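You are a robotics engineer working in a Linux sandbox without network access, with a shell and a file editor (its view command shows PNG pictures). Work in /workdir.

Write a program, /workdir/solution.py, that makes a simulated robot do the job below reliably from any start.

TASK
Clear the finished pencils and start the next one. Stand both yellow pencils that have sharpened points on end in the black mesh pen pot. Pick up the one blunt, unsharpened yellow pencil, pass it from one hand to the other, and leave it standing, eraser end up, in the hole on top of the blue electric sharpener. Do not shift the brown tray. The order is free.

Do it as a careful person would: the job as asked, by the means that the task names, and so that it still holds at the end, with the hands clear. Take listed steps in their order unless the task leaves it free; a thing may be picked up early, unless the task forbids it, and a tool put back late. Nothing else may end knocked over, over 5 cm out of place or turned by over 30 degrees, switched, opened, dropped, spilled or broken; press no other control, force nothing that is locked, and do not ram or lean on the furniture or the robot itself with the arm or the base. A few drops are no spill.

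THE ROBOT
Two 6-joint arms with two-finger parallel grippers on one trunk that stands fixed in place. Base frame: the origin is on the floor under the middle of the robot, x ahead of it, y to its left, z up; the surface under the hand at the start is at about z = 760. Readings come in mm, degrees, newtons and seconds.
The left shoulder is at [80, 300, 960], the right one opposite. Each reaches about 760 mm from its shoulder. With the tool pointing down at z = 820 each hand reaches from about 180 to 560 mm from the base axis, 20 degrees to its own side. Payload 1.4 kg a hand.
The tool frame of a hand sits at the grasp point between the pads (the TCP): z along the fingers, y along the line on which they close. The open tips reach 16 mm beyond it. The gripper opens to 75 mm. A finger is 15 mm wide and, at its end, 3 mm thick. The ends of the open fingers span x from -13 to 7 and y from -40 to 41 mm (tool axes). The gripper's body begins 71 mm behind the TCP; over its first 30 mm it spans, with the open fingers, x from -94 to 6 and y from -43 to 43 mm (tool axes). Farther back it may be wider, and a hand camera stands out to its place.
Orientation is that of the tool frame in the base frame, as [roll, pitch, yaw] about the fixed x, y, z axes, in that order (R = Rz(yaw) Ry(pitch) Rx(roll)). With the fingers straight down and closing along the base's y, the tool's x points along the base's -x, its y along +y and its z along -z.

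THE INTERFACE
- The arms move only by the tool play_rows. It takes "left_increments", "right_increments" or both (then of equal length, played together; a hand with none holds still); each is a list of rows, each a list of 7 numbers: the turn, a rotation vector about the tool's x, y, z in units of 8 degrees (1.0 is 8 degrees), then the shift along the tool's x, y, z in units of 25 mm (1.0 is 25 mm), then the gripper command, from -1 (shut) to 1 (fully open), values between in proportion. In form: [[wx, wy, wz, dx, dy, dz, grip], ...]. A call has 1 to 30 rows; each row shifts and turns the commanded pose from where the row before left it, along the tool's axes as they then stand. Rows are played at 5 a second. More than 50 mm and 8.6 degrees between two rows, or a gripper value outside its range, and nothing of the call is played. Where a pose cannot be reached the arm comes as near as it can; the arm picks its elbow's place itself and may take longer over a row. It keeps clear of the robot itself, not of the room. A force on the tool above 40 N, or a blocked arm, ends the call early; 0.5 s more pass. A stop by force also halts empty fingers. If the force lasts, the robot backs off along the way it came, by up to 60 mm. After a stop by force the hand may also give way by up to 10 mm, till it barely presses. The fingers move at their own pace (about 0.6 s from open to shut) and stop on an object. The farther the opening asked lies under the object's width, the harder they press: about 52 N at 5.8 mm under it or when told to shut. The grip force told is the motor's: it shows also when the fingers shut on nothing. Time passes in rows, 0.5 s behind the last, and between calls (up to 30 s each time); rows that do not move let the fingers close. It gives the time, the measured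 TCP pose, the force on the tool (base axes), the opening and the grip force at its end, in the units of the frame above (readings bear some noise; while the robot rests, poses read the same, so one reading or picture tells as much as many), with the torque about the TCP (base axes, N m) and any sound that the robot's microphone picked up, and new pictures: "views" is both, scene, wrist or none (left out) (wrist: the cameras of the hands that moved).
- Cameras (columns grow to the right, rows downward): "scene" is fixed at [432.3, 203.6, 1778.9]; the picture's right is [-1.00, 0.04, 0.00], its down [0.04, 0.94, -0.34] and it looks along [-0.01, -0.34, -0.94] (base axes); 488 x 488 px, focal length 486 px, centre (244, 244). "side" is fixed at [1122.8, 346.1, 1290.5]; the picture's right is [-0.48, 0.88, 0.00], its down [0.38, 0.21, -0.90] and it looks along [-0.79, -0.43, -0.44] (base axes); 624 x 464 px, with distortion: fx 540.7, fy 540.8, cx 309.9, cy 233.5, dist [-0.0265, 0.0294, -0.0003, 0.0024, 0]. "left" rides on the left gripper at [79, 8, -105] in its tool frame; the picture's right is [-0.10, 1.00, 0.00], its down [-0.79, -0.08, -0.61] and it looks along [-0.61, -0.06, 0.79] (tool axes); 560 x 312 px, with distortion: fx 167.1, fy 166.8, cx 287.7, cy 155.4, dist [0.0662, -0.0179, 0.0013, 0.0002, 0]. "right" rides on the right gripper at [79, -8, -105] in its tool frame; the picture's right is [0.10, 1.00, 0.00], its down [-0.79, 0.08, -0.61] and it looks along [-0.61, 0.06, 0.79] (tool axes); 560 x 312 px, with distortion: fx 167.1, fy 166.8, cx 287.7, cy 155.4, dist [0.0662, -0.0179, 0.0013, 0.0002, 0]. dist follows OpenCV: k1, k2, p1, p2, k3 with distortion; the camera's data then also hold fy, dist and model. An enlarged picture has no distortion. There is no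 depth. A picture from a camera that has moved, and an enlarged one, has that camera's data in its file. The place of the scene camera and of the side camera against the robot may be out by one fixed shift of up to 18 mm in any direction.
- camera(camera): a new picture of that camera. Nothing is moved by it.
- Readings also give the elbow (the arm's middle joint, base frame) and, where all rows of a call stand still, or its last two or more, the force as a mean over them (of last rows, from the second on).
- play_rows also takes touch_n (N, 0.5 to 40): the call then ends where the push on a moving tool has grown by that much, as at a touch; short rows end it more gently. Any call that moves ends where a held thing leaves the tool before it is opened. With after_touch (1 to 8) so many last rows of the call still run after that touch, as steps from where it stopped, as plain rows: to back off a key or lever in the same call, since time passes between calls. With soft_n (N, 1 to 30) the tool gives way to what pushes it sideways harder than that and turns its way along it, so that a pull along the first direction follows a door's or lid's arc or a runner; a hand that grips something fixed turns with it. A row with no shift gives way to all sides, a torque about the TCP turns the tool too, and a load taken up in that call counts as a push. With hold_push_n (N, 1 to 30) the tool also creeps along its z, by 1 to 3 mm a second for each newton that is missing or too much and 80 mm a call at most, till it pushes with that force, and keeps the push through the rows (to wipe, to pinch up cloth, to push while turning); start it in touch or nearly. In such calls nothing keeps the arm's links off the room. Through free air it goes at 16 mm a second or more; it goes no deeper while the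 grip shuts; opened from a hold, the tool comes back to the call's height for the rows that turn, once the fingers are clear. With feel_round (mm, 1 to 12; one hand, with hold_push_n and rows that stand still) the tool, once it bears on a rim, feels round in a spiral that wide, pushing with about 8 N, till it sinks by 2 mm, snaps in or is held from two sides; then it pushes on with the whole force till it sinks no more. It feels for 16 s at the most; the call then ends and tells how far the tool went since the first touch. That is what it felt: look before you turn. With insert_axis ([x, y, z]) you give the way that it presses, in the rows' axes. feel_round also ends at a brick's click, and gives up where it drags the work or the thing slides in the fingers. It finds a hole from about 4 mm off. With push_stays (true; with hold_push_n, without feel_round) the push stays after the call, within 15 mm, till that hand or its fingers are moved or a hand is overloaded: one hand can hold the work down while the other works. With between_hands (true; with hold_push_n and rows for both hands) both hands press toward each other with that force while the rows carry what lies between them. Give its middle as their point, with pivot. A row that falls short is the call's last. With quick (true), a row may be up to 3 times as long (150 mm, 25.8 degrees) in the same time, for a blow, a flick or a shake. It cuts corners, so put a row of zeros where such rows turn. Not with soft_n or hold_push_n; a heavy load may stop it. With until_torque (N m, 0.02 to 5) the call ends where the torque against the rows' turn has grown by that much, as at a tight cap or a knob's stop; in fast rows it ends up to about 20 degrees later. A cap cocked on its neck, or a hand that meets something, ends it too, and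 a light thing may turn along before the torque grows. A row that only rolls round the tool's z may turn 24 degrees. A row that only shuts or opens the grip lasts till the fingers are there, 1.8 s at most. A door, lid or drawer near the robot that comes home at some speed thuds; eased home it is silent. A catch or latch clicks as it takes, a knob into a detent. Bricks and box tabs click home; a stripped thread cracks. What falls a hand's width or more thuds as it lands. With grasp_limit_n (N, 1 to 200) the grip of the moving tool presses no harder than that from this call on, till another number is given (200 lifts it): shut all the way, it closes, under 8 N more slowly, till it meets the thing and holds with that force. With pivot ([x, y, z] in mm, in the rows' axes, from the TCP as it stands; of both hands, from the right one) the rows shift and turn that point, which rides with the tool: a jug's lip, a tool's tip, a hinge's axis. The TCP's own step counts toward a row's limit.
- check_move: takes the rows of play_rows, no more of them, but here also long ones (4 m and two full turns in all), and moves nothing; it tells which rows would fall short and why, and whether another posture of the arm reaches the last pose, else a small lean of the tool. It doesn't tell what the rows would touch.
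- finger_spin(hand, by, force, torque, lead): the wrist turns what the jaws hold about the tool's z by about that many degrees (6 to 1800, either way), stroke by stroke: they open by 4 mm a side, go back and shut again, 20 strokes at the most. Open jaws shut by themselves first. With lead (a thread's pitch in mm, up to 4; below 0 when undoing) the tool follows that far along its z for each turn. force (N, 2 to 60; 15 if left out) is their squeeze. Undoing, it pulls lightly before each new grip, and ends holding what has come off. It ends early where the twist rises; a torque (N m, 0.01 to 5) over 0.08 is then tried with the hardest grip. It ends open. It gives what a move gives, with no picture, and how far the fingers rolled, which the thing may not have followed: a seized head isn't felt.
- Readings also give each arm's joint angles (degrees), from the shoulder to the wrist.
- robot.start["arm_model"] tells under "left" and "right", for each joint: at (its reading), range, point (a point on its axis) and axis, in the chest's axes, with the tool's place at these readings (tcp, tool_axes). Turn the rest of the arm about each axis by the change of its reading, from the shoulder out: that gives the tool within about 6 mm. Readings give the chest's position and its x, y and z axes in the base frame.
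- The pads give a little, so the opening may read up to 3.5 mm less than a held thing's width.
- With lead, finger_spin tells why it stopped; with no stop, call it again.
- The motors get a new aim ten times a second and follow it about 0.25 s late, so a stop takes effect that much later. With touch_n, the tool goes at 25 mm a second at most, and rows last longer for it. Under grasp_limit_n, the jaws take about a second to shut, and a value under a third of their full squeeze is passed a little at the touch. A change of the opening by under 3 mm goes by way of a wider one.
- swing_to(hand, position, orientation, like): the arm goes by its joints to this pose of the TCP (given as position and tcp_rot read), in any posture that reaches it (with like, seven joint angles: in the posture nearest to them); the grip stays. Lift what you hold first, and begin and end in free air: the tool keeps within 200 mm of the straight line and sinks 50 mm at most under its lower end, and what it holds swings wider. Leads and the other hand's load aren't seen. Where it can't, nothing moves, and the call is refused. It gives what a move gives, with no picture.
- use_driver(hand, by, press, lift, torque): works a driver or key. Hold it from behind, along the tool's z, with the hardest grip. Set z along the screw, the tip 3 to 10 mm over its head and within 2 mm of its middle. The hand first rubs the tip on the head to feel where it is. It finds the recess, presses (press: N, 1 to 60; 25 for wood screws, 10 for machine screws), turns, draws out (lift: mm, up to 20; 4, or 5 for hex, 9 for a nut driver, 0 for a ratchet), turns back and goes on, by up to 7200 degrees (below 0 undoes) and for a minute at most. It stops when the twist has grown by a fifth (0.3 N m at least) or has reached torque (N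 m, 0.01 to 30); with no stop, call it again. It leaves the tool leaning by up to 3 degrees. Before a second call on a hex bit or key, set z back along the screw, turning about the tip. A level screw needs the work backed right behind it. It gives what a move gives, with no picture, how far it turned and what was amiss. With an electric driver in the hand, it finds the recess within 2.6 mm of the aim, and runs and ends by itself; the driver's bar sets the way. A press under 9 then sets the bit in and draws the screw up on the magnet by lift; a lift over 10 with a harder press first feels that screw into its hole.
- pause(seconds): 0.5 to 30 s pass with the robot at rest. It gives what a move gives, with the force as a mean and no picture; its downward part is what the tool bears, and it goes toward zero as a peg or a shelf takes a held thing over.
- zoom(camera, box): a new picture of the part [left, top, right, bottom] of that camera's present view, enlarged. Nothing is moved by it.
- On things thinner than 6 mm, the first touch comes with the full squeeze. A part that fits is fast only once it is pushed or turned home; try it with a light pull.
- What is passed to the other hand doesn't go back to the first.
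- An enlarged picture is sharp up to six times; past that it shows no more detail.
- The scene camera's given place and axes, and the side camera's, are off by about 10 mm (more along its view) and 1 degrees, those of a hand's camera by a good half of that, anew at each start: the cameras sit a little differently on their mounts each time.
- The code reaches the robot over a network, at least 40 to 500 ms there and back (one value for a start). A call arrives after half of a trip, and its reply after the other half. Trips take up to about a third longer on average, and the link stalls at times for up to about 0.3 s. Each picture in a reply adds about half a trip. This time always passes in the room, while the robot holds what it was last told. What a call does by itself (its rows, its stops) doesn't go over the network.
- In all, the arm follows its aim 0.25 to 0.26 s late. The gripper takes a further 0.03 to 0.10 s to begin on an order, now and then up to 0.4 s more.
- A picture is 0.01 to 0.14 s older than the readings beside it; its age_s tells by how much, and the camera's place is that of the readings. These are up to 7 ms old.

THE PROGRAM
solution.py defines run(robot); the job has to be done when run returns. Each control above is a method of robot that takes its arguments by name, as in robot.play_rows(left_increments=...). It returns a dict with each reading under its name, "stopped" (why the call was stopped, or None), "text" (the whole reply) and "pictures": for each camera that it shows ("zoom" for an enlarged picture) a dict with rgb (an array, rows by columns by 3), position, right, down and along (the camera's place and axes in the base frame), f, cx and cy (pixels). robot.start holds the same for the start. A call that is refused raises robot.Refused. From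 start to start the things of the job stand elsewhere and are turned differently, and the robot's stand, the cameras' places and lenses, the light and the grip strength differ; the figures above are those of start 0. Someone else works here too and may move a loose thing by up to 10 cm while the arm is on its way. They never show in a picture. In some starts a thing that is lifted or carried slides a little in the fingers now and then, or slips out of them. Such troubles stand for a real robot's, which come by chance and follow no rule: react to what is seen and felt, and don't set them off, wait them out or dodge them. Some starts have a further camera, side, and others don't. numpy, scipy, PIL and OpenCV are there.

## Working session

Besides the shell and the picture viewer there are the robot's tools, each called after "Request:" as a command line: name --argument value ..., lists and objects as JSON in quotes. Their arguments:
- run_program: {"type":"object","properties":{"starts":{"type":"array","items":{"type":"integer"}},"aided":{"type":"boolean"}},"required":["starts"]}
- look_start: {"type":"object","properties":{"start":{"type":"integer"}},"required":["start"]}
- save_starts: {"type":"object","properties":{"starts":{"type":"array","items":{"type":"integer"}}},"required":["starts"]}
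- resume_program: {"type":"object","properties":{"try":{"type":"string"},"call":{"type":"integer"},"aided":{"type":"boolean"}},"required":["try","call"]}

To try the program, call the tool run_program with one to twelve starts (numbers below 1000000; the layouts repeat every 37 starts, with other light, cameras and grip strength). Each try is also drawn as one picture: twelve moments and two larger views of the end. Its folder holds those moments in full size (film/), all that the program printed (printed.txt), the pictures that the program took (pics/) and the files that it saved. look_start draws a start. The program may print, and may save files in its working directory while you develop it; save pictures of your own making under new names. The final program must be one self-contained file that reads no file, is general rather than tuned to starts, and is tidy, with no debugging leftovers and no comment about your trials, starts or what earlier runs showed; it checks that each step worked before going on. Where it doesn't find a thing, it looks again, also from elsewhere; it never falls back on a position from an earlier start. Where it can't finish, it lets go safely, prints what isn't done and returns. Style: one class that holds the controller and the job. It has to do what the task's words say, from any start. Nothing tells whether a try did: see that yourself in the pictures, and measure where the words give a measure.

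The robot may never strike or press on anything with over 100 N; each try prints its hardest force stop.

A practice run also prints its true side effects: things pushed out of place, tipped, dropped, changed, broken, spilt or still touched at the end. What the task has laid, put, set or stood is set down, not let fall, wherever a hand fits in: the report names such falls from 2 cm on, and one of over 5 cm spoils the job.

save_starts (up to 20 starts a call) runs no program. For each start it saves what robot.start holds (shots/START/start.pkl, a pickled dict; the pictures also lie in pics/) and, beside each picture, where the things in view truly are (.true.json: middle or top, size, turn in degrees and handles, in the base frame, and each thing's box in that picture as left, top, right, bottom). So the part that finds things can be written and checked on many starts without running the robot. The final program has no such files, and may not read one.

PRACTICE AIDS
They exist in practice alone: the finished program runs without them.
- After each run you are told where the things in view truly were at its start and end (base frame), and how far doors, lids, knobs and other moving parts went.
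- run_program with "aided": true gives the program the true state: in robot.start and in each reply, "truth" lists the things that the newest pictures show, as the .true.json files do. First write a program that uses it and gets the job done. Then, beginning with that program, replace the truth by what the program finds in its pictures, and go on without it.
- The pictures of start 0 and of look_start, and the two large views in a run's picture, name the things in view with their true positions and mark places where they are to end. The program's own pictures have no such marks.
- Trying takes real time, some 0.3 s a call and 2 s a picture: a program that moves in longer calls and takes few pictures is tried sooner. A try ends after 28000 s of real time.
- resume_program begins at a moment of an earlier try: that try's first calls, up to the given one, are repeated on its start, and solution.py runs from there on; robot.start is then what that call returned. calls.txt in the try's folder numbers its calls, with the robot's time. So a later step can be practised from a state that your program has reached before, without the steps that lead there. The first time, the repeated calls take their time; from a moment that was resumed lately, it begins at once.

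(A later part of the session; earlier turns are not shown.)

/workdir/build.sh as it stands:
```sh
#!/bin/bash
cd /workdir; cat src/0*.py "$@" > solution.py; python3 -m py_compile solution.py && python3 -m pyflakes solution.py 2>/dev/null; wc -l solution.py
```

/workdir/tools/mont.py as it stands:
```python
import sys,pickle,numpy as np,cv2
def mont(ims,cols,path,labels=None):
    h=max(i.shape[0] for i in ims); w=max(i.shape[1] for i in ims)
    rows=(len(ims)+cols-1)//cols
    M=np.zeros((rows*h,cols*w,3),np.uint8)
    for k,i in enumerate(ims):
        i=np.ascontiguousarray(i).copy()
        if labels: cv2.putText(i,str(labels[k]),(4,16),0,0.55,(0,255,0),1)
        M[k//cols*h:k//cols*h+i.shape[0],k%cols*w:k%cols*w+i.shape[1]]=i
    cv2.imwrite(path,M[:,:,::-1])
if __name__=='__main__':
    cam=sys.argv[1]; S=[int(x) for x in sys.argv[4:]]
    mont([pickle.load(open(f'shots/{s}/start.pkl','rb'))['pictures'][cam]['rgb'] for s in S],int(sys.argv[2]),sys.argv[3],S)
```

```bash
cd /workdir && sed -i 's/\btrial\b/paint/g' src/04_finding.py && grep -n "def fit_paint" -A22 src/04_finding.py && ./build.sh && md5sum solution.py && cp solution.py /tmp/plain_v1.py
```

```text
107:def fit_paint(views, ends, spread, reach, stretch=30.0, axes=np.eye(3)):
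108-    """The paint's ends that best suit the views, and whether each was seen.
109-
110-    They are held to the guess `ends` by `spread` (mm along the axes), and to its length by `stretch`.
111-    """
112-    guess = ends
113-    for reach in (reach, 4.0):
114-        traces = [(view, *trace) for view in views if (trace := trace_paint(view, ends, reach))]
115-
116-        def misses(state):
117-            paint = state.reshape(2, 3)
118-            along, found = direction(paint), [[(length(paint) - length(guess)) / stretch]]
119-            for view, tips, stops in traces:
120-                plane = unit(np.cross(along, paint[0] - eye(view)))
121-                aside = (tips - eye(view)) @ plane
122-                beyond = ((paint - eye(view)) * np.cross(plane, unit(tips - eye(view)))).sum(1)
123-                blur = np.hypot(0.7, 0.5 * pixel_size(view, tips))
124-                found += [aside / blur, beyond * stops / (2 * blur)]
125-            return np.concatenate([np.arcsinh(np.concatenate(found)), ((paint - guess) @ axes / spread).ravel()])
126-
127-        ends = least_squares(misses, ends.ravel()).x.reshape(2, 3)
128-    return ends, np.any([[False, False]] + [stops for _, _, stops in traces], 0)
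129-
1854 solution.py
6d06793ba72308208e172896448da0b6  solution.py
```

Request:
run_program --starts '[175237,655918,143167,692537,374398,679652,989851,827221,219510,125312,705479,692934]'

```text
start 175237: the program ran to its end; ended at 531 s after 276 calls; force stops 0; side effects: none; picture: runs/025_start175237/film.png
truly, at the start (base frame, mm): sharpened pencil middle [466.0, -80.0, 764.0], turned -1.0 degrees; pen pot top [596.0, 37.0, 764.0], turned -11.0 degrees; sharpened pencil middle [584.0, -152.0, 820.0], turned -173.0 degrees; unsharpened pencil middle [594.0, -245.0, 821.0], turned 2.0 degrees; electric sharpener hole top [473.0, 191.0, 872.0], turned -96.0 degrees; steel ruler middle [453.0, -271.0, 780.0], turned -90.0 degrees; shavings bin middle [460.0, 203.0, 859.0], turned -96.0 degrees; sharpener rotor middle [473.0, 191.0, 874.0], turned to -0.0 degrees (shut 0.0, open 360.0); electric pencil sharpener middle [473.0, 191.0, 840.0], turned -96.0 degrees; hole punch lever middle [575.0, -338.0, 846.0], turned to -0.0 degrees (shut 0.0, open 16.0); sharpener lead middle [548.0, 272.0, 771.0]; small barrel plug middle [464.0, 137.0, 781.0], turned -6.0 degrees; pencil tray middle [585.0, -262.0, 802.0], turned -90.0 degrees; hole punch middle [585.0, -338.0, 807.0], turned -90.0 degrees; eraser middle [410.0, 490.0, 766.0], turned -65.0 degrees; extension cord middle [534.0, 181.0, 710.0]
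truly, at the end (base frame, mm): sharpened pencil middle [617.0, 40.0, 844.0], turned 6.0 degrees; pen pot top [596.0, 37.0, 764.0], turned -11.0 degrees; sharpened pencil middle [583.0, 18.0, 844.0], turned -143.0 degrees; unsharpened pencil middle [473.0, 192.0, 967.0], turned -76.0 degrees; electric sharpener hole top [473.0, 191.0, 872.0], turned -96.0 degrees; eraser middle [410.0, 490.0, 766.0], turned -65.0 degrees; thick black cable middle [434.0, -681.0, 753.0]; hole punch lever middle [575.0, -338.0, 846.0], turned to -0.0 degrees (shut 0.0, open 16.0); notepad middle [510.0, 650.0, 764.0], turned -86.0 degrees; steel ruler middle [453.0, -271.0, 780.0], turned -90.0 degrees; hole punch middle [585.0, -338.0, 807.0], turned -90.0 degrees; sharpener rotor middle [473.0, 191.0, 874.0], turned to -0.0 degrees (shut 0.0, open 360.0); shavings bin middle [460.0, 203.0, 859.0], turned -96.0 degrees
truly, parts that move: sharpener rotor turns from 0 (shut) to 360 (open) degrees: -0 at the start, -0 to -0 on the way, -0 at the end; hole punch lever turns from 0 (shut) to 16 (open) degrees: -0 at the start, -0 to -0 on the way, -0 at the end
Done.

start 655918: the program ran to its end; ended at 708 s after 376 calls; force stops 0; side effects: none; picture: runs/025_start655918/film.png
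truly, at the start (base frame, mm): sharpened pencil middle [549.0, -21.0, 764.0], turned 84.0 degrees; pen pot top [696.0, -4.0, 764.0], turned -63.0 degrees; sharpened pencil middle [584.0, -152.0, 820.0], turned -173.0 degrees; unsharpened pencil middle [594.0, -245.0, 821.0], turned 2.0 degrees; electric sharpener hole top [473.0, 191.0, 872.0], turned -96.0 degrees; steel ruler middle [453.0, -271.0, 780.0], turned -90.0 degrees; shavings bin middle [460.0, 203.0, 859.0], turned -96.0 degrees; sharpener rotor middle [473.0, 191.0, 874.0], turned to -0.0 degrees (shut 0.0, open 360.0); electric pencil sharpener middle [473.0, 191.0, 840.0], turned -96.0 degrees; hole punch lever middle [575.0, -338.0, 846.0], turned to -0.0 degrees (shut 0.0, open 16.0); sharpener lead middle [548.0, 272.0, 771.0]; small barrel plug middle [464.0, 137.0, 781.0], turned -6.0 degrees; pencil tray middle [585.0, -262.0, 802.0], turned -90.0 degrees; hole punch middle [585.0, -338.0, 807.0], turned -90.0 degrees; eraser middle [410.0, 490.0, 766.0], turned -65.0 degrees; extension cord middle [534.0, 181.0, 710.0]
truly, at the end (base frame, mm): sharpened pencil middle [712.0, -15.0, 841.0], turned 150.0 degrees; pen pot top [696.0, -4.0, 764.0], turned -63.0 degrees; sharpened pencil middle [717.0, -9.0, 844.0], turned -30.0 degrees; unsharpened pencil middle [473.0, 191.0, 967.0], turned -95.0 degrees; electric sharpener hole top [473.0, 191.0, 872.0], turned -96.0 degrees; eraser middle [410.0, 490.0, 766.0], turned -65.0 degrees; hole punch lever middle [575.0, -338.0, 846.0], turned to -0.0 degrees (shut 0.0, open 16.0); thick black cable middle [434.0, -681.0, 753.0]; notepad middle [510.0, 650.0, 764.0], turned -86.0 degrees; steel ruler middle [453.0, -271.0, 780.0], turned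 -90.0 degrees; hole punch middle [585.0, -338.0, 807.0], turned -90.0 degrees; sharpener rotor middle [473.0, 191.0, 874.0], turned to -0.0 degrees (shut 0.0, open 360.0); shavings bin middle [460.0, 203.0, 859.0], turned -96.0 degrees
truly, parts that move: sharpener rotor turns from 0 (shut) to 360 (open) degrees: -0 at the start, -0 to -0 on the way, -0 at the end; hole punch lever turns from 0 (shut) to 16 (open) degrees: -0 at the start, -0 to -0 on the way, -0 at the end; clamp lever turns from -3 (shut) to 75 (open) degrees: -0.5 at the start, -0.5 to -0.5 on the way, -0.5 at the end
Done.

start 143167: the program ran to its end; ended at 515 s after 270 calls; force stops 0; side effects: none; picture: runs/025_start143167/film.png
truly, at the start (base frame, mm): sharpened pencil middle [408.0, -25.0, 764.0], turned -25.0 degrees; pen pot top [620.0, -53.0, 764.0], turned 116.0 degrees; sharpened pencil middle [534.0, -202.0, 820.0], turned -173.0 degrees; unsharpened pencil middle [544.0, -295.0, 821.0], turned 2.0 degrees; electric sharpener hole top [423.0, 141.0, 872.0], turned -96.0 degrees; steel ruler middle [403.0, -321.0, 780.0], turned -90.0 degrees; shavings bin middle [410.0, 153.0, 859.0], turned -96.0 degrees; hole punch lever middle [525.0, -388.0, 846.0], turned to -0.0 degrees (shut 0.0, open 16.0); sharpener rotor middle [423.0, 141.0, 874.0], turned to -0.0 degrees (shut 0.0, open 360.0); pencil tray middle [535.0, -312.0, 802.0], turned -90.0 degrees; sharpener lead middle [498.0, 222.0, 771.0]; electric pencil sharpener middle [423.0, 141.0, 840.0], turned -96.0 degrees; hole punch middle [535.0, -388.0, 807.0], turned -90.0 degrees; eraser middle [360.0, 440.0, 766.0], turned -65.0 degrees; small barrel plug middle [414.0, 87.0, 781.0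], turned -6.0 degrees; square work board middle [611.0, -351.0, 782.0], turned -89.0 degrees
truly, at the end (base frame, mm): sharpened pencil middle [640.0, -46.0, 844.0], turned 8.0 degrees; pen pot top [620.0, -53.0, 764.0], turned 116.0 degrees; sharpened pencil middle [603.0, -40.0, 844.0], turned 131.0 degrees; unsharpened pencil middle [422.0, 141.0, 967.0], turned -121.0 degrees; electric sharpener hole top [423.0, 141.0, 872.0], turned -96.0 degrees; eraser middle [360.0, 440.0, 766.0], turned -65.0 degrees; hole punch lever middle [525.0, -387.0, 846.0], turned to -0.0 degrees (shut 0.0, open 16.0); notepad middle [460.0, 600.0, 764.0], turned -86.0 degrees; steel ruler middle [403.0, -321.0, 780.0], turned -90.0 degrees; hole punch middle [535.0, -387.0, 807.0], turned -90.0 degrees; thick black cable middle [384.0, -731.0, 753.0]; pencil tray middle [535.0, -311.0, 802.0], turned -90.0 degrees; marker pen middle [600.0, 400.0, 769.0], turned -10.0 degrees; thick cable connector middle [584.0, -724.0, 788.0], turned 27.0 degrees
truly, parts that move: hole punch lever turns from 0 (shut) to 16 (open) degrees: -0 at the start, -0 to -0 on the way, -0 at the end; sharpener rotor turns from 0 (shut) to 360 (open) degrees: -0 at the start, -0 to -0 on the way, -0 at the end; outlet switch turns from -9 (shut) to 9 (open) degrees: 9 at the start, 9 to 9 on the way, 9 at the end; clamp lever turns from -3 (shut) to 75 (open) degrees: -0.5 at the start, -0.5 to -0.5 on the way, -0.5 at the end
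Done.

start 692537: the program ran to its end; ended at 666 s after 370 calls; force stops 0; side effects: none; picture: runs/025_start692537/film.png
truly, at the start (base frame, mm): sharpened pencil middle [597.0, -79.0, 764.0], turned -28.0 degrees; pen pot top [745.0, -42.0, 764.0], turned -95.0 degrees; sharpened pencil middle [634.0, -152.0, 820.0], turned -173.0 degrees; unsharpened pencil middle [644.0, -245.0, 821.0], turned 2.0 degrees; electric sharpener hole top [523.0, 191.0, 872.0], turned -96.0 degrees; steel ruler middle [503.0, -271.0, 780.0], turned -90.0 degrees; shavings bin middle [510.0, 203.0, 859.0], turned -96.0 degrees; sharpener rotor middle [523.0, 191.0, 874.0], turned to -0.0 degrees (shut 0.0, open 360.0); electric pencil sharpener middle [523.0, 191.0, 840.0], turned -96.0 degrees; small barrel plug middle [514.0, 137.0, 781.0], turned -6.0 degrees; eraser middle [460.0, 490.0, 766.0], turned -65.0 degrees; sharpener lead middle [598.0, 272.0, 771.0]; hole punch lever middle [625.0, -338.0, 846.0], turned to -0.0 degrees (shut 0.0, open 16.0); pencil tray middle [635.0, -262.0, 802.0], turned -90.0 degrees; hole punch middle [635.0, -338.0, 807.0], turned -90.0 degrees; extension cord middle [584.0, 181.0, 710.0]
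truly, at the end (base frame, mm): sharpened pencil middle [762.0, -53.0, 841.0], turned 141.0 degrees; pen pot top [745.0, -42.0, 764.0], turned -95.0 degrees; sharpened pencil middle [756.0, -63.0, 845.0], turned -31.0 degrees; unsharpened pencil middle [523.0, 191.0, 967.0], turned -124.0 degrees; electric sharpener hole top [523.0, 191.0, 872.0], turned -96.0 degrees; eraser middle [460.0, 490.0, 766.0], turned -65.0 degrees; thick black cable middle [484.0, -681.0, 753.0]; hole punch lever middle [625.0, -338.0, 846.0], turned to -0.0 degrees (shut 0.0, open 16.0); notepad middle [560.0, 650.0, 764.0], turned -86.0 degrees; steel ruler middle [503.0, -271.0, 780.0], turned -90.0 degrees; sharpener rotor middle [523.0, 191.0, 874.0], turned to -0.0 degrees (shut 0.0, open 360.0); shavings bin middle [510.0, 203.0, 859.0], turned -96.0 degrees
truly, parts that move: sharpener rotor turns from 0 (shut) to 360 (open) degrees: -0 at the start, -0 to -0 on the way, -0 at the end; hole punch lever turns from 0 (shut) to 16 (open) degrees: -0 at the start, -0 to -0 on the way, -0 at the end
Done.

start 374398: the program ran to its end; ended at 549 s after 288 calls; force stops 0; side effects: none; picture: runs/025_start374398/film.png
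truly, at the start (base frame, mm): sharpened pencil middle [458.0, -54.0, 764.0], turned 50.0 degrees; pen pot top [588.0, 38.0, 764.0], turned -178.0 degrees; sharpened pencil middle [584.0, -152.0, 820.0], turned -173.0 degrees; unsharpened pencil middle [594.0, -245.0, 821.0], turned 2.0 degrees; electric sharpener hole top [473.0, 191.0, 872.0], turned -96.0 degrees; shavings bin middle [460.0, 203.0, 859.0], turned -96.0 degrees; steel ruler middle [453.0, -271.0, 780.0], turned -90.0 degrees; electric pencil sharpener middle [473.0, 191.0, 840.0], turned -96.0 degrees; hole punch lever middle [575.0, -338.0, 846.0], turned to -0.0 degrees (shut 0.0, open 16.0); sharpener lead middle [548.0, 272.0, 771.0]; small barrel plug middle [464.0, 137.0, 781.0], turned -6.0 degrees; pencil tray middle [585.0, -262.0, 802.0], turned -90.0 degrees; hole punch middle [585.0, -338.0, 807.0], turned -90.0 degrees; eraser middle [410.0, 490.0, 766.0], turned -65.0 degrees; extension cord middle [534.0, 181.0, 710.0]; square work board middle [661.0, -301.0, 782.0], turned -89.0 degrees
truly, at the end (base frame, mm): sharpened pencil middle [605.0, 33.0, 844.0], turned -5.0 degrees; pen pot top [585.0, 41.0, 764.0], turned -176.0 degrees; sharpened pencil middle [580.0, 19.0, 844.0], turned -75.0 degrees; unsharpened pencil middle [473.0, 191.0, 967.0], turned 162.0 degrees; electric sharpener hole top [473.0, 191.0, 872.0], turned -96.0 degrees; eraser middle [410.0, 490.0, 766.0], turned -65.0 degrees; hole punch lever middle [575.0, -338.0, 846.0], turned to -0.0 degrees (shut 0.0, open 16.0); thick black cable middle [434.0, -681.0, 753.0]; notepad middle [510.0, 650.0, 764.0], turned -86.0 degrees; steel ruler middle [453.0, -271.0, 780.0], turned -90.0 degrees; hole punch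 middle [585.0, -338.0, 807.0], turned -90.0 degrees; shavings bin middle [460.0, 203.0, 859.0], turned -96.0 degrees
truly, parts that move: hole punch lever turns from 0 (shut) to 16 (open) degrees: -0 at the start, -0 to -0 on the way, -0 at the end; sharpener rotor turns from 0 (shut) to 360 (open) degrees: -0 at the start, -0 to -0 on the way, -0 at the end
Done.

start 679652: the program ran to its end; ended at 674 s after 346 calls; force stops 0; side effects: none; picture: runs/025_start679652/film.png
truly, at the start (base frame, mm): sharpened pencil middle [462.0, 61.0, 764.0], turned -129.0 degrees; pen pot top [753.0, 35.0, 764.0], turned 20.0 degrees; sharpened pencil middle [584.0, -102.0, 820.0], turned -173.0 degrees; unsharpened pencil middle [594.0, -195.0, 821.0], turned 2.0 degrees; electric sharpener hole top [473.0, 241.0, 872.0], turned -96.0 degrees; steel ruler middle [453.0, -221.0, 780.0], turned -90.0 degrees; shavings bin middle [460.0, 253.0, 859.0], turned -96.0 degrees; sharpener rotor middle [473.0, 241.0, 874.0], turned to -0.0 degrees (shut 0.0, open 360.0); hole punch lever middle [575.0, -288.0, 846.0], turned to -0.0 degrees (shut 0.0, open 16.0); electric pencil sharpener middle [473.0, 241.0, 840.0], turned -96.0 degrees; hole punch middle [585.0, -288.0, 807.0], turned -90.0 degrees; small barrel plug middle [464.0, 187.0, 781.0], turned -6.0 degrees; pencil tray middle [585.0, -212.0, 802.0], turned -90.0 degrees; sharpener lead middle [548.0, 322.0, 771.0]; square work board middle [661.0, -251.0, 782.0], turned -89.0 degrees; eraser middle [410.0, 540.0, 766.0], turned -65.0 degrees
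truly, at the end (base frame, mm): sharpened pencil middle [732.0, 39.0, 843.0], turned 171.0 degrees; pen pot top [753.0, 35.0, 764.0], turned 20.0 degrees; sharpened pencil middle [729.0, 56.0, 855.0], turned 160.0 degrees; unsharpened pencil middle [473.0, 241.0, 967.0], turned -164.0 degrees; electric sharpener hole top [473.0, 241.0, 872.0], turned -96.0 degrees; eraser middle [410.0, 540.0, 766.0], turned -65.0 degrees; thick black cable middle [434.0, -631.0, 753.0]; sharpener rotor middle [473.0, 241.0, 874.0], turned to -0.0 degrees (shut 0.0, open 360.0); shavings bin middle [460.0, 253.0, 859.0], turned -96.0 degrees; hole punch lever middle [575.0, -288.0, 846.0], turned to -0.0 degrees (shut 0.0, open 16.0); notepad middle [510.0, 700.0, 764.0], turned -86.0 degrees; electric pencil sharpener middle [473.0, 241.0, 840.0], turned -96.0 degrees; thin black lead middle [423.0, -753.0, 727.0]; thick cable connector middle [634.0, -624.0, 788.0], turned 27.0 degrees
truly, parts that move: sharpener rotor turns from 0 (shut) to 360 (open) degrees: -0 at the start, -0 to -0 on the way, -0 at the end; hole punch lever turns from 0 (shut) to 16 (open) degrees: -0 at the start, -0 to -0 on the way, -0 at the end; clamp lever turns from -3 (shut) to 75 (open) degrees: -0.5 at the start, -0.5 to -0.5 on the way, -0.5 at the end
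Done.

start 989851: the program ran to its end; ended at 617 s after 332 calls; force stops 0; side effects: none; picture: runs/025_start989851/film.png
truly, at the start (base frame, mm): sharpened pencil middle [510.0, -48.0, 764.0], turned 134.0 degrees; pen pot top [704.0, 9.0, 764.0], turned 98.0 degrees; sharpened pencil middle [584.0, -152.0, 820.0], turned -173.0 degrees; unsharpened pencil middle [594.0, -245.0, 821.0], turned 2.0 degrees; electric sharpener hole top [473.0, 191.0, 872.0], turned -96.0 degrees; shavings bin middle [460.0, 203.0, 859.0], turned -96.0 degrees; steel ruler middle [453.0, -271.0, 780.0], turned -90.0 degrees; electric pencil sharpener middle [473.0, 191.0, 840.0], turned -96.0 degrees; hole punch lever middle [575.0, -338.0, 846.0], turned to -0.0 degrees (shut 0.0, open 16.0); sharpener lead middle [548.0, 272.0, 771.0]; small barrel plug middle [464.0, 137.0, 781.0], turned -6.0 degrees; pencil tray middle [585.0, -262.0, 802.0], turned -90.0 degrees; hole punch middle [585.0, -338.0, 807.0], turned -90.0 degrees; eraser middle [410.0, 490.0, 766.0], turned -65.0 degrees; extension cord middle [534.0, 181.0, 710.0]; square work board middle [661.0, -301.0, 782.0], turned -89.0 degrees
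truly, at the end (base frame, mm): sharpened pencil middle [724.0, 2.0, 843.0], turned -24.0 degrees; pen pot top [704.0, 9.0, 764.0], turned 98.0 degrees; sharpened pencil middle [720.0, -8.0, 845.0], turned -18.0 degrees; unsharpened pencil middle [473.0, 192.0, 967.0], turned -101.0 degrees; electric sharpener hole top [473.0, 191.0, 872.0], turned -96.0 degrees; eraser middle [410.0, 490.0, 766.0], turned -65.0 degrees; thick black cable middle [434.0, -681.0, 753.0]; hole punch lever middle [575.0, -338.0, 846.0], turned to -0.0 degrees (shut 0.0, open 16.0); notepad middle [510.0, 650.0, 764.0], turned -86.0 degrees; steel ruler middle [453.0, -271.0, 780.0], turned -90.0 degrees; shavings bin middle [460.0, 203.0, 859.0], turned -96.0 degrees; hole punch middle [585.0, -338.0, 807.0], turned -90.0 degrees
truly, parts that move: hole punch lever turns from 0 (shut) to 16 (open) degrees: -0 at the start, -0 to -0 on the way, -0 at the end; sharpener rotor turns from 0 (shut) to 360 (open) degrees: -0 at the start, -0 to -0 on the way, -0 at the end; clamp lever turns from -3 (shut) to 75 (open) degrees: -0.5 at the start, -0.5 to -0.5 on the way, -0.5 at the end
Done.

start 827221: the program ran to its end; ended at 510 s after 279 calls; force stops 0; side effects: none; picture: runs/025_start827221/film.png
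truly, at the start (base frame, mm): sharpened pencil middle [418.0, -130.0, 764.0], turned -23.0 degrees; pen pot top [615.0, -21.0, 764.0], turned 73.0 degrees; sharpened pencil middle [534.0, -202.0, 820.0], turned -173.0 degrees; unsharpened pencil middle [544.0, -295.0, 821.0], turned 2.0 degrees; electric sharpener hole top [423.0, 141.0, 872.0], turned -96.0 degrees; steel ruler middle [403.0, -321.0, 780.0], turned -90.0 degrees; shavings bin middle [410.0, 153.0, 859.0], turned -96.0 degrees; hole punch lever middle [525.0, -388.0, 846.0], turned to -0.0 degrees (shut 0.0, open 16.0); sharpener rotor middle [423.0, 141.0, 874.0], turned to -0.0 degrees (shut 0.0, open 360.0); pencil tray middle [535.0, -312.0, 802.0], turned -90.0 degrees; sharpener lead middle [498.0, 222.0, 771.0]; electric pencil sharpener middle [423.0, 141.0, 840.0], turned -96.0 degrees; eraser middle [360.0, 440.0, 766.0], turned -65.0 degrees; hole punch middle [535.0, -388.0, 807.0], turned -90.0 degrees; small barrel plug middle [414.0, 87.0, 781.0], turned -6.0 degrees; square work board middle [611.0, -351.0, 782.0], turned -89.0 degrees
truly, at the end (base frame, mm): sharpened pencil middle [601.0, -36.0, 841.0], turned 37.0 degrees; pen pot top [615.0, -21.0, 764.0], turned 73.0 degrees; sharpened pencil middle [631.0, -9.0, 842.0], turned -157.0 degrees; unsharpened pencil middle [423.0, 141.0, 967.0], turned -134.0 degrees; electric sharpener hole top [423.0, 141.0, 872.0], turned -96.0 degrees; hole punch lever middle [525.0, -387.0, 846.0], turned to -0.0 degrees (shut 0.0, open 16.0); eraser middle [360.0, 440.0, 766.0], turned -65.0 degrees; notepad middle [460.0, 600.0, 764.0], turned -86.0 degrees; steel ruler middle [403.0, -321.0, 780.0], turned -90.0 degrees; hole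 punch middle [535.0, -387.0, 807.0], turned -90.0 degrees; thick black cable middle [384.0, -731.0, 753.0]; pencil tray middle [535.0, -312.0, 802.0], turned -90.0 degrees; thick cable connector middle [584.0, -724.0, 788.0], turned 27.0 degrees; square work board middle [611.0, -351.0, 782.0], turned -89.0 degrees
truly, parts that move: hole punch lever turns from 0 (shut) to 16 (open) degrees: -0 at the start, -0 to -0 on the way, -0 at the end; sharpener rotor turns from 0 (shut) to 360 (open) degrees: -0 at the start, -0 to -0 on the way, -0 at the end; outlet switch turns from -9 (shut) to 9 (open) degrees: 9 at the start, 9 to 9 on the way, 9 at the end; clamp lever turns from -3 (shut) to 75 (open) degrees: -0.5 at the start, -0.5 to -0.5 on the way, -0.5 at the end
Done.

start 219510: the program ran to its end; ended at 645 s after 326 calls; force stops 0; side effects: none; picture: runs/025_start219510/film.png
truly, at the start (base frame, mm): sharpened pencil middle [526.0, -61.0, 764.0], turned 171.0 degrees; pen pot top [633.0, 29.0, 764.0], turned -19.0 degrees; sharpened pencil middle [634.0, -152.0, 820.0], turned -173.0 degrees; unsharpened pencil middle [644.0, -245.0, 821.0], turned 2.0 degrees; electric sharpener hole top [523.0, 191.0, 872.0], turned -96.0 degrees; steel ruler middle [503.0, -271.0, 780.0], turned -90.0 degrees; shavings bin middle [510.0, 203.0, 859.0], turned -96.0 degrees; electric pencil sharpener middle [523.0, 191.0, 840.0], turned -96.0 degrees; small barrel plug middle [514.0, 137.0, 781.0], turned -6.0 degrees; sharpener lead middle [598.0, 272.0, 771.0]; eraser middle [460.0, 490.0, 766.0], turned -65.0 degrees; hole punch lever middle [625.0, -338.0, 846.0], turned to -0.0 degrees (shut 0.0, open 16.0); pencil tray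 middle [635.0, -262.0, 802.0], turned -90.0 degrees; hole punch middle [635.0, -338.0, 807.0], turned -90.0 degrees; extension cord middle [584.0, 181.0, 710.0]; square work board middle [711.0, -301.0, 782.0], turned -89.0 degrees
truly, at the end (base frame, mm): sharpened pencil middle [652.0, 29.0, 841.0], turned -175.0 degrees; pen pot top [633.0, 29.0, 764.0], turned -19.0 degrees; sharpened pencil middle [654.0, 38.0, 844.0], turned 3.0 degrees; unsharpened pencil middle [523.0, 191.0, 967.0], turned -143.0 degrees; electric sharpener hole top [523.0, 191.0, 872.0], turned -96.0 degrees; eraser middle [460.0, 490.0, 766.0], turned -65.0 degrees; thick black cable middle [484.0, -681.0, 753.0]; notepad middle [560.0, 650.0, 764.0], turned -86.0 degrees; shavings bin middle [510.0, 203.0, 859.0], turned -96.0 degrees
truly, parts that move: hole punch lever turns from 0 (shut) to 16 (open) degrees: -0 at the start, -0 to -0 on the way, -0 at the end; sharpener rotor turns from 0 (shut) to 360 (open) degrees: -0 at the start, -0 to -0 on the way, -0 at the end
Done.

start 125312: the program ran to its end; ended at 468 s after 264 calls; force stops 0; side effects: none; picture: runs/025_start125312/film.png
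truly, at the start (base frame, mm): sharpened pencil middle [489.0, -71.0, 764.0], turned 166.0 degrees; pen pot top [653.0, -12.0, 764.0], turned -1.0 degrees; sharpened pencil middle [634.0, -202.0, 820.0], turned -173.0 degrees; unsharpened pencil middle [644.0, -295.0, 821.0], turned 2.0 degrees; electric sharpener hole top [523.0, 141.0, 872.0], turned -96.0 degrees; steel ruler middle [503.0, -321.0, 780.0], turned -90.0 degrees; shavings bin middle [510.0, 153.0, 859.0], turned -96.0 degrees; eraser middle [460.0, 440.0, 766.0], turned -65.0 degrees; electric pencil sharpener middle [523.0, 141.0, 840.0], turned -96.0 degrees; sharpener lead middle [598.0, 222.0, 771.0]; hole punch lever middle [625.0, -388.0, 846.0], turned to -0.0 degrees (shut 0.0, open 16.0); pencil tray middle [635.0, -312.0, 802.0], turned -90.0 degrees; small barrel plug middle [514.0, 87.0, 781.0], turned -6.0 degrees; hole punch middle [635.0, -388.0, 807.0], turned -90.0 degrees; extension cord middle [584.0, 131.0, 710.0]; square work board middle [711.0, -351.0, 782.0], turned -89.0 degrees
truly, at the end (base frame, mm): sharpened pencil middle [672.0, -11.0, 841.0], turned 180.0 degrees; pen pot top [653.0, -12.0, 764.0], turned -1.0 degrees; sharpened pencil middle [633.0, -21.0, 844.0], turned -173.0 degrees; unsharpened pencil middle [523.0, 141.0, 967.0], turned 168.0 degrees; electric sharpener hole top [523.0, 141.0, 872.0], turned -96.0 degrees; eraser middle [460.0, 440.0, 766.0], turned -65.0 degrees; hole punch lever middle [625.0, -387.0, 846.0], turned to -0.0 degrees (shut 0.0, open 16.0); steel ruler middle [503.0, -321.0, 780.0], turned -90.0 degrees; notepad middle [560.0, 600.0, 764.0], turned -86.0 degrees; thick black cable middle [484.0, -731.0, 753.0]; hole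 punch middle [635.0, -387.0, 807.0], turned -90.0 degrees
truly, parts that move: hole punch lever turns from 0 (shut) to 16 (open) degrees: -0 at the start, -0 to -0 on the way, -0 at the end; sharpener rotor turns from 0 (shut) to 360 (open) degrees: -0 at the start, -0 to -0 on the way, -0 at the end
Done.

start 705479: the program ran to its end; ended at 588 s after 269 calls; force stops 0; side effects: none; picture: runs/025_start705479/film.png
truly, at the start (base frame, mm): sharpened pencil middle [364.0, -19.0, 764.0], turned 146.0 degrees; pen pot top [728.0, -79.0, 764.0], turned 29.0 degrees; sharpened pencil middle [534.0, -202.0, 820.0], turned -173.0 degrees; unsharpened pencil middle [544.0, -295.0, 821.0], turned 2.0 degrees; electric sharpener hole top [423.0, 141.0, 872.0], turned -96.0 degrees; steel ruler middle [403.0, -321.0, 780.0], turned -90.0 degrees; shavings bin middle [410.0, 153.0, 859.0], turned -96.0 degrees; hole punch lever middle [525.0, -388.0, 846.0], turned to -0.0 degrees (shut 0.0, open 16.0); sharpener rotor middle [423.0, 141.0, 874.0], turned to -0.0 degrees (shut 0.0, open 360.0); pencil tray middle [535.0, -312.0, 802.0], turned -90.0 degrees; sharpener lead middle [498.0, 222.0, 771.0]; electric pencil sharpener middle [423.0, 141.0, 840.0], turned -96.0 degrees; hole punch middle [535.0, -388.0, 807.0], turned -90.0 degrees; eraser middle [360.0, 440.0, 766.0], turned -65.0 degrees; small barrel plug middle [414.0, 87.0, 781.0], turned -6.0 degrees; square work board middle [611.0, -351.0, 782.0], turned -89.0 degrees
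truly, at the end (base frame, mm): sharpened pencil middle [746.0, -89.0, 841.0], turned 157.0 degrees; pen pot top [728.0, -79.0, 764.0], turned 29.0 degrees; sharpened pencil middle [738.0, -99.0, 843.0], turned 150.0 degrees; unsharpened pencil middle [423.0, 141.0, 967.0], turned -78.0 degrees; electric sharpener hole top [423.0, 141.0, 872.0], turned -96.0 degrees; hole punch lever middle [525.0, -388.0, 846.0], turned to -0.0 degrees (shut 0.0, open 16.0); eraser middle [360.0, 440.0, 766.0], turned -65.0 degrees; notepad middle [460.0, 600.0, 764.0], turned -86.0 degrees; steel ruler middle [403.0, -321.0, 780.0], turned -90.0 degrees; hole punch middle [535.0, -388.0, 807.0], turned -90.0 degrees; thick black cable middle [384.0, -731.0, 753.0]; pencil tray middle [535.0, -312.0, 802.0], turned -90.0 degrees
truly, parts that move: hole punch lever turns from 0 (shut) to 16 (open) degrees: -0 at the start, -0 to -0 on the way, -0 at the end; sharpener rotor turns from 0 (shut) to 360 (open) degrees: -0 at the start, -0 to -0 on the way, -0 at the end; outlet switch turns from -9 (shut) to 9 (open) degrees: 9 at the start, 9 to 9 on the way, 9 at the end; clamp lever turns from -3 (shut) to 75 (open) degrees: -0.5 at the start, -0.5 to -0.5 on the way, -0.5 at the end
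Done.

start 692934: the program ran to its end; ended at 661 s after 365 calls; force stops 0; side effects: none; picture: runs/025_start692934/film.png
truly, at the start (base frame, mm): sharpened pencil middle [543.0, -21.0, 764.0], turned -36.0 degrees; pen pot top [778.0, -25.0, 764.0], turned 88.0 degrees; sharpened pencil middle [634.0, -152.0, 820.0], turned -173.0 degrees; unsharpened pencil middle [644.0, -245.0, 821.0], turned 2.0 degrees; electric sharpener hole top [523.0, 191.0, 872.0], turned -96.0 degrees; steel ruler middle [503.0, -271.0, 780.0], turned -90.0 degrees; shavings bin middle [510.0, 203.0, 859.0], turned -96.0 degrees; electric pencil sharpener middle [523.0, 191.0, 840.0], turned -96.0 degrees; small barrel plug middle [514.0, 137.0, 781.0], turned -6.0 degrees; sharpener lead middle [598.0, 272.0, 771.0]; hole punch lever middle [625.0, -338.0, 846.0], turned to -0.0 degrees (shut 0.0, open 16.0); eraser middle [460.0, 490.0, 766.0], turned -65.0 degrees; pencil tray middle [635.0, -262.0, 802.0], turned -90.0 degrees; hole punch middle [635.0, -338.0, 807.0], turned -90.0 degrees; extension cord middle [584.0, 181.0, 710.0]; square work board middle [711.0, -301.0, 782.0], turned -89.0 degrees
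truly, at the end (base frame, mm): sharpened pencil middle [760.0, -34.0, 841.0], turned 36.0 degrees; pen pot top [778.0, -25.0, 764.0], turned 88.0 degrees; sharpened pencil middle [751.0, -18.0, 850.0], turned -172.0 degrees; unsharpened pencil middle [523.0, 191.0, 967.0], turned -160.0 degrees; electric sharpener hole top [523.0, 191.0, 872.0], turned -96.0 degrees; eraser middle [460.0, 490.0, 766.0], turned -65.0 degrees; thick black cable middle [484.0, -681.0, 753.0]; notepad middle [560.0, 650.0, 764.0], turned -86.0 degrees; hole punch lever middle [625.0, -338.0, 846.0], turned to -0.0 degrees (shut 0.0, open 16.0); steel ruler middle [503.0, -271.0, 780.0], turned -90.0 degrees; shavings bin middle [510.0, 203.0, 859.0], turned -96.0 degrees
truly, parts that move: hole punch lever turns from 0 (shut) to 16 (open) degrees: -0 at the start, -0 to -0 on the way, -0 at the end; sharpener rotor turns from 0 (shut) to 360 (open) degrees: -0 at the start, -0 to -0 on the way, -0 at the end
Trouble: the fingers missed the pencil.
Done.
```

View /workdir/runs/025_start679652/film.png

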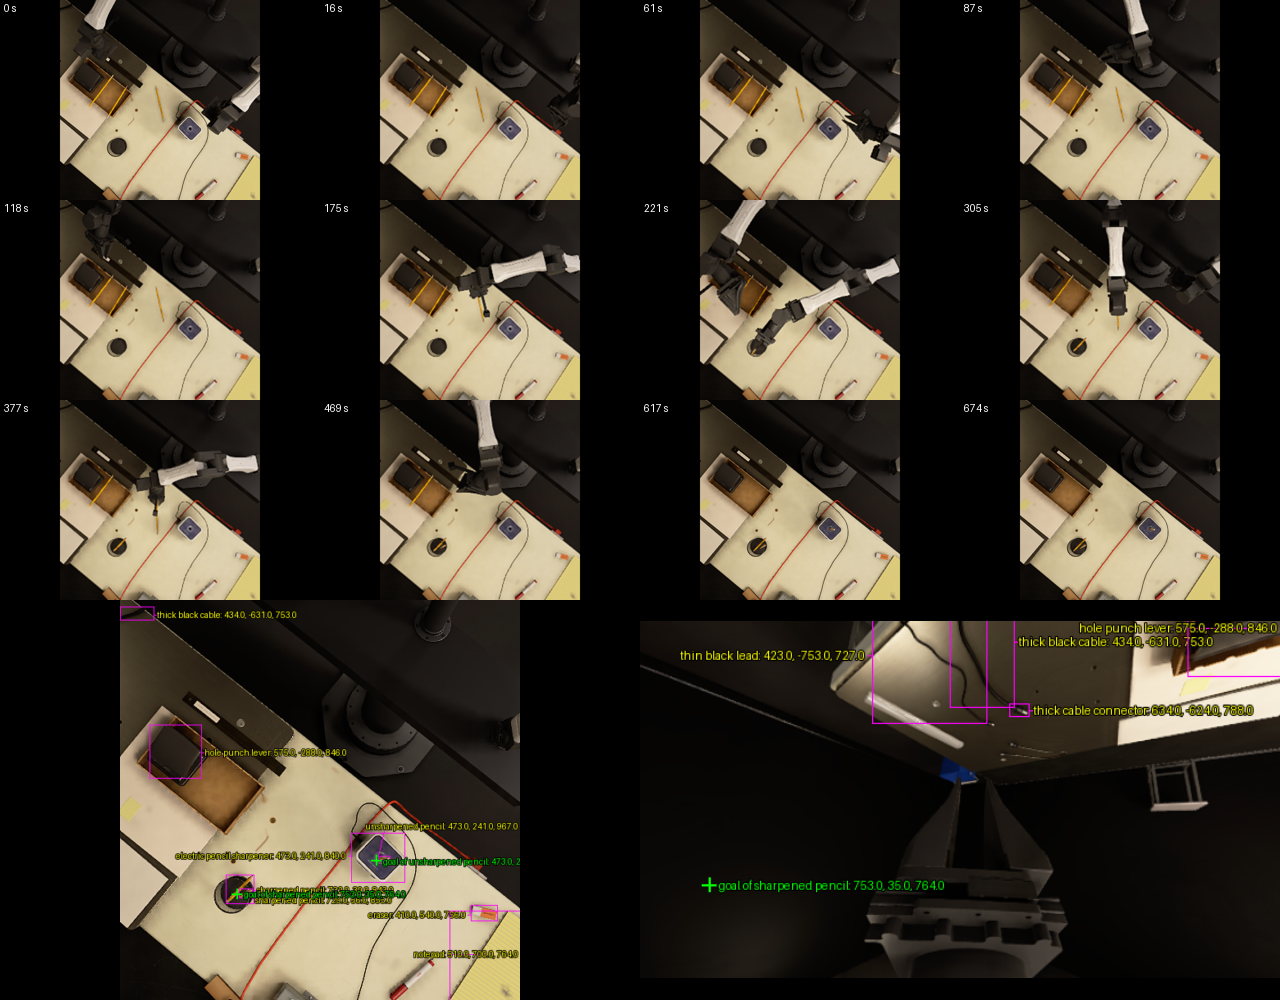

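```bash
cd /workdir; ls runs/025_start679652 runs/025_start679652/film; ls runs/025_start679652/pics | grep png | tr '\n' ' ' | cut -c1-2500
```

```text
runs/025_start679652:
calls.txt
film
film.png
pics
printed.txt
solution.py

runs/025_start679652/film:
00_0s.png
01_16s.png
02_61s.png
03_87s.png
04_118s.png
05_175s.png
06_221s.png
07_305s.png
08_377s.png
09_469s.png
10_617s.png
11_674s.png
000_left.png 000_right.png 000_scene.png 000_side.png 007_scene.png 010_left.png 012_left.png 015_left.png 017_left.png 020_left.png 022_left.png 025_left.png 027_left.png 031_left.png 033_left.png 036_left.png 038_left.png 041_left.png 043_left.png 046_left.png 048_left.png 053_right.png 055_right.png 058_right.png 060_right.png 063_right.png 065_right.png 068_right.png 070_right.png 074_right.png 076_right.png 079_right.png 081_right.png 084_right.png 086_right.png 088_right.png 091_right.png 093_scene.png 094_left.png 095_right.png 096_scene.png 097_zoom.png 098_zoom.png 099_zoom.png 100_zoom.png 102_zoom.png 103_zoom.png 107_zoom.png 108_zoom.png 135_zoom.png 139_zoom.png 141_zoom.png 142_zoom.png 143_zoom.png 147_zoom.png 148_zoom.png 154_scene.png 155_zoom.png 156_zoom.png 157_zoom.png 158_zoom.png 159_zoom.png 160_zoom.png 161_zoom.png 164_zoom.png 165_zoom.png 183_zoom.png 185_zoom.png 188_zoom.png 209_scene.png 210_zoom.png 211_zoom.png 212_zoom.png 213_zoom.png 214_zoom.png 215_zoom.png 216_zoom.png 220_zoom.png 221_zoom.png 247_zoom.png 250_zoom.png 253_zoom.png 254_zoom.png 255_zoom.png 259_zoom.png 260_zoom.png 265_scene.png 266_zoom.png 267_zoom.png 268_zoom.png 269_zoom.png 270_zoom.png 271_zoom.png 274_zoom.png 276_zoom.png 282_zoom.png 283_zoom.png 304_zoom.png 306_zoom.png 309_zoom.png 310_zoom.png 311_zoom.png 331_zoom.png 334_zoom.png 336_zoom.png 339_zoom.png 341_zoom.png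 360_zoom.png 361_zoom.png 368_scene.png 369_zoom.png 370_zoom.png 371_zoom.png 372_zoom.png 373_zoom.png 376_zoom.png 378_zoom.png 384_zoom.png 387_zoom.png 
```

```bash
cd /workdir && cat > tools/p.py <<'E'
import sys,glob,cv2; sys.path.insert(0,'/workdir/tools')
from mont import mont
ims=[];lab=[]
for a in sys.argv[3:]:
    r,ids=a.split(':'); d=glob.glob(f'/workdir/runs/*start{r}')[-1]
    for i in ids.split(','):
        f=glob.glob(f'{d}/pics/{int(i):03d}_*.png')[0]; k=float(sys.argv[2])
        ims.append(cv2.resize(cv2.imread(f)[...,::-1].copy(),None,fx=k,fy=k,interpolation=cv2.INTER_AREA)); lab.append(f'{r}:{i}')
mont(ims,int(sys.argv[1]),'/workdir/view/a.png',lab)
E
python3 tools/p.py 4 0.8 679652:247,250,253,255,259,260,270,373; for s in 374398 692934; do ls runs/025_start$s/pics | grep png | tr '\n' ' ' | sed 's/.*095_//; s/_zoom.png//g' | cut -c1-900; echo; done
```

```text
right.png 096_scene.png 097 098 099 100 102 103 106 107 135 137 141 142 143 146 147 157_scene.png 158 159 160 161 162 163 164 167 168 188 192 193 194 197 198 206_scene.png 207 208 209 210 211 212 214 215 238 240 243 247 248 249 269 271 275 279 282 305 306 313_scene.png 314 315 316 317 318 320 323 

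scene.png 096 097 098 099 101 102 106 107 122_scene.png 123 124 125 126 127 128 129 130 131 132 135 138 146 147 172 176 177 178 181 182 189_scene.png 190 191 192 193 194 195 196 199 200 219 221 239_scene.png 240 241 242 243 244 245 246 249 250 276 278 281 282 283 287 288 295_scene.png 296 297 298 299 300 301 303 304 324 326 329 330 331 351 354 356 359 361 388 389 396_scene.png 397 398 399 400 401 403 405 
```

View /workdir/view/a.png

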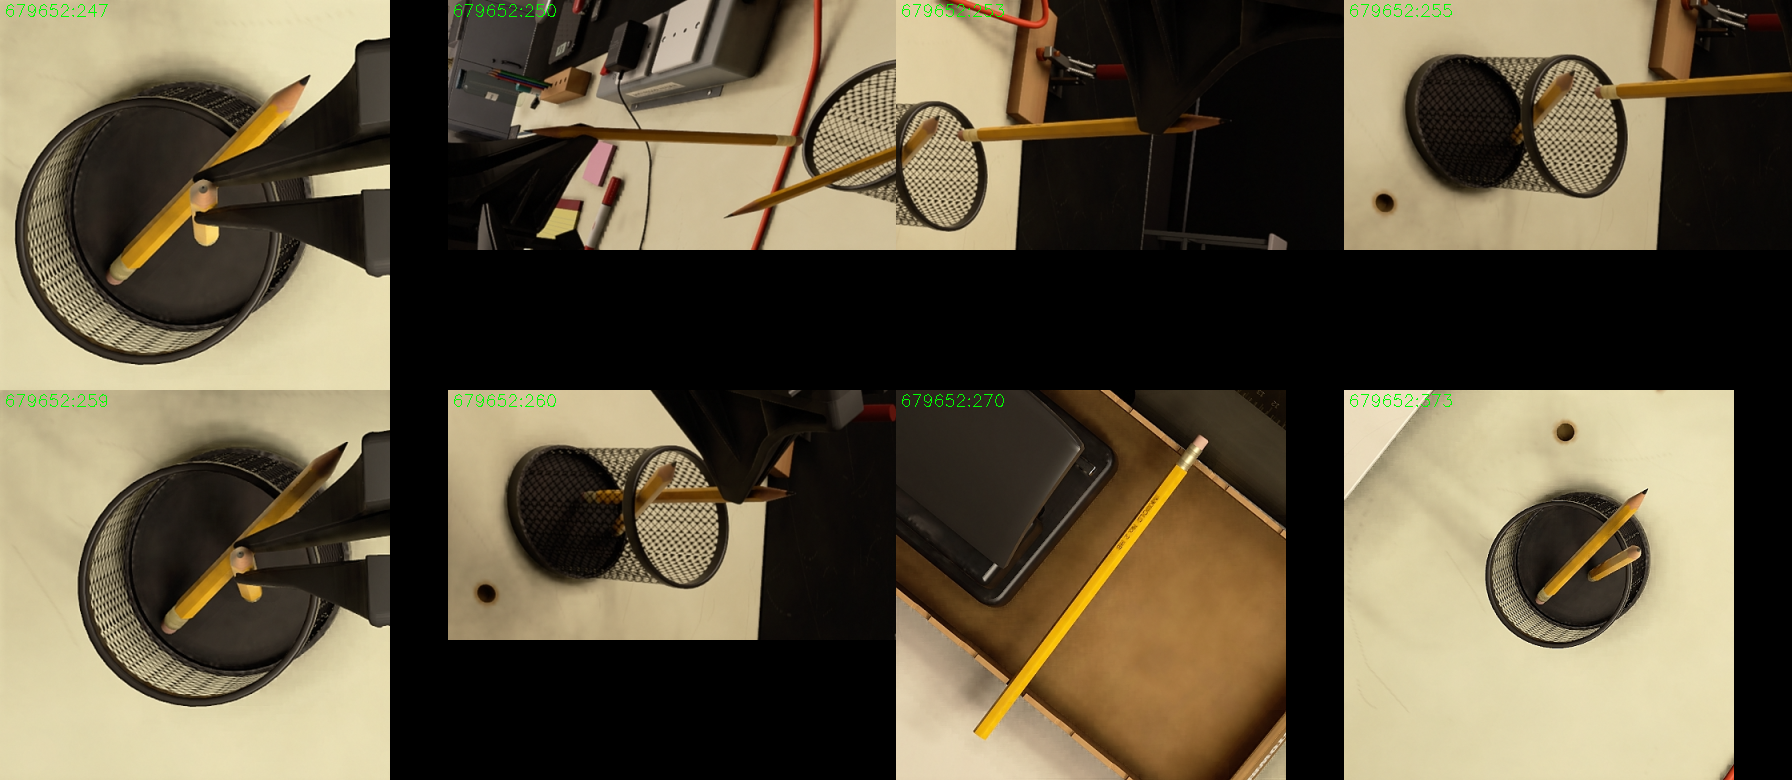

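```bash
cd /workdir && python3 tools/p.py 4 0.8 374398:137,143,147,158,194,197,198,207 692934:106,107,146,147; sed -n '104,124p' runs/025_start692934/calls.txt | cut -c1-200
```

```text
104 199.9 s zoom
105 203.1 s zoom
106 203.3 s zoom
107 203.5 s zoom
108 206.4 s zoom
109 206.6 s zoom
110 206.9 s zoom
111 212.5 s play_rows
112 212.7 s zoom
113 219.8 s play_rows
114 220.8 s play_rows
115 220.9 s zoom
116 227.8 s play_rows
117 228.8 s play_rows
118 234.1 s play_rows
119 242.1 s play_rows
120 244.1 s play_rows
121 244.3 s zoom
122 244.5 s zoom
123 246.6 s play_rows
124 247.9 s play_rows
```

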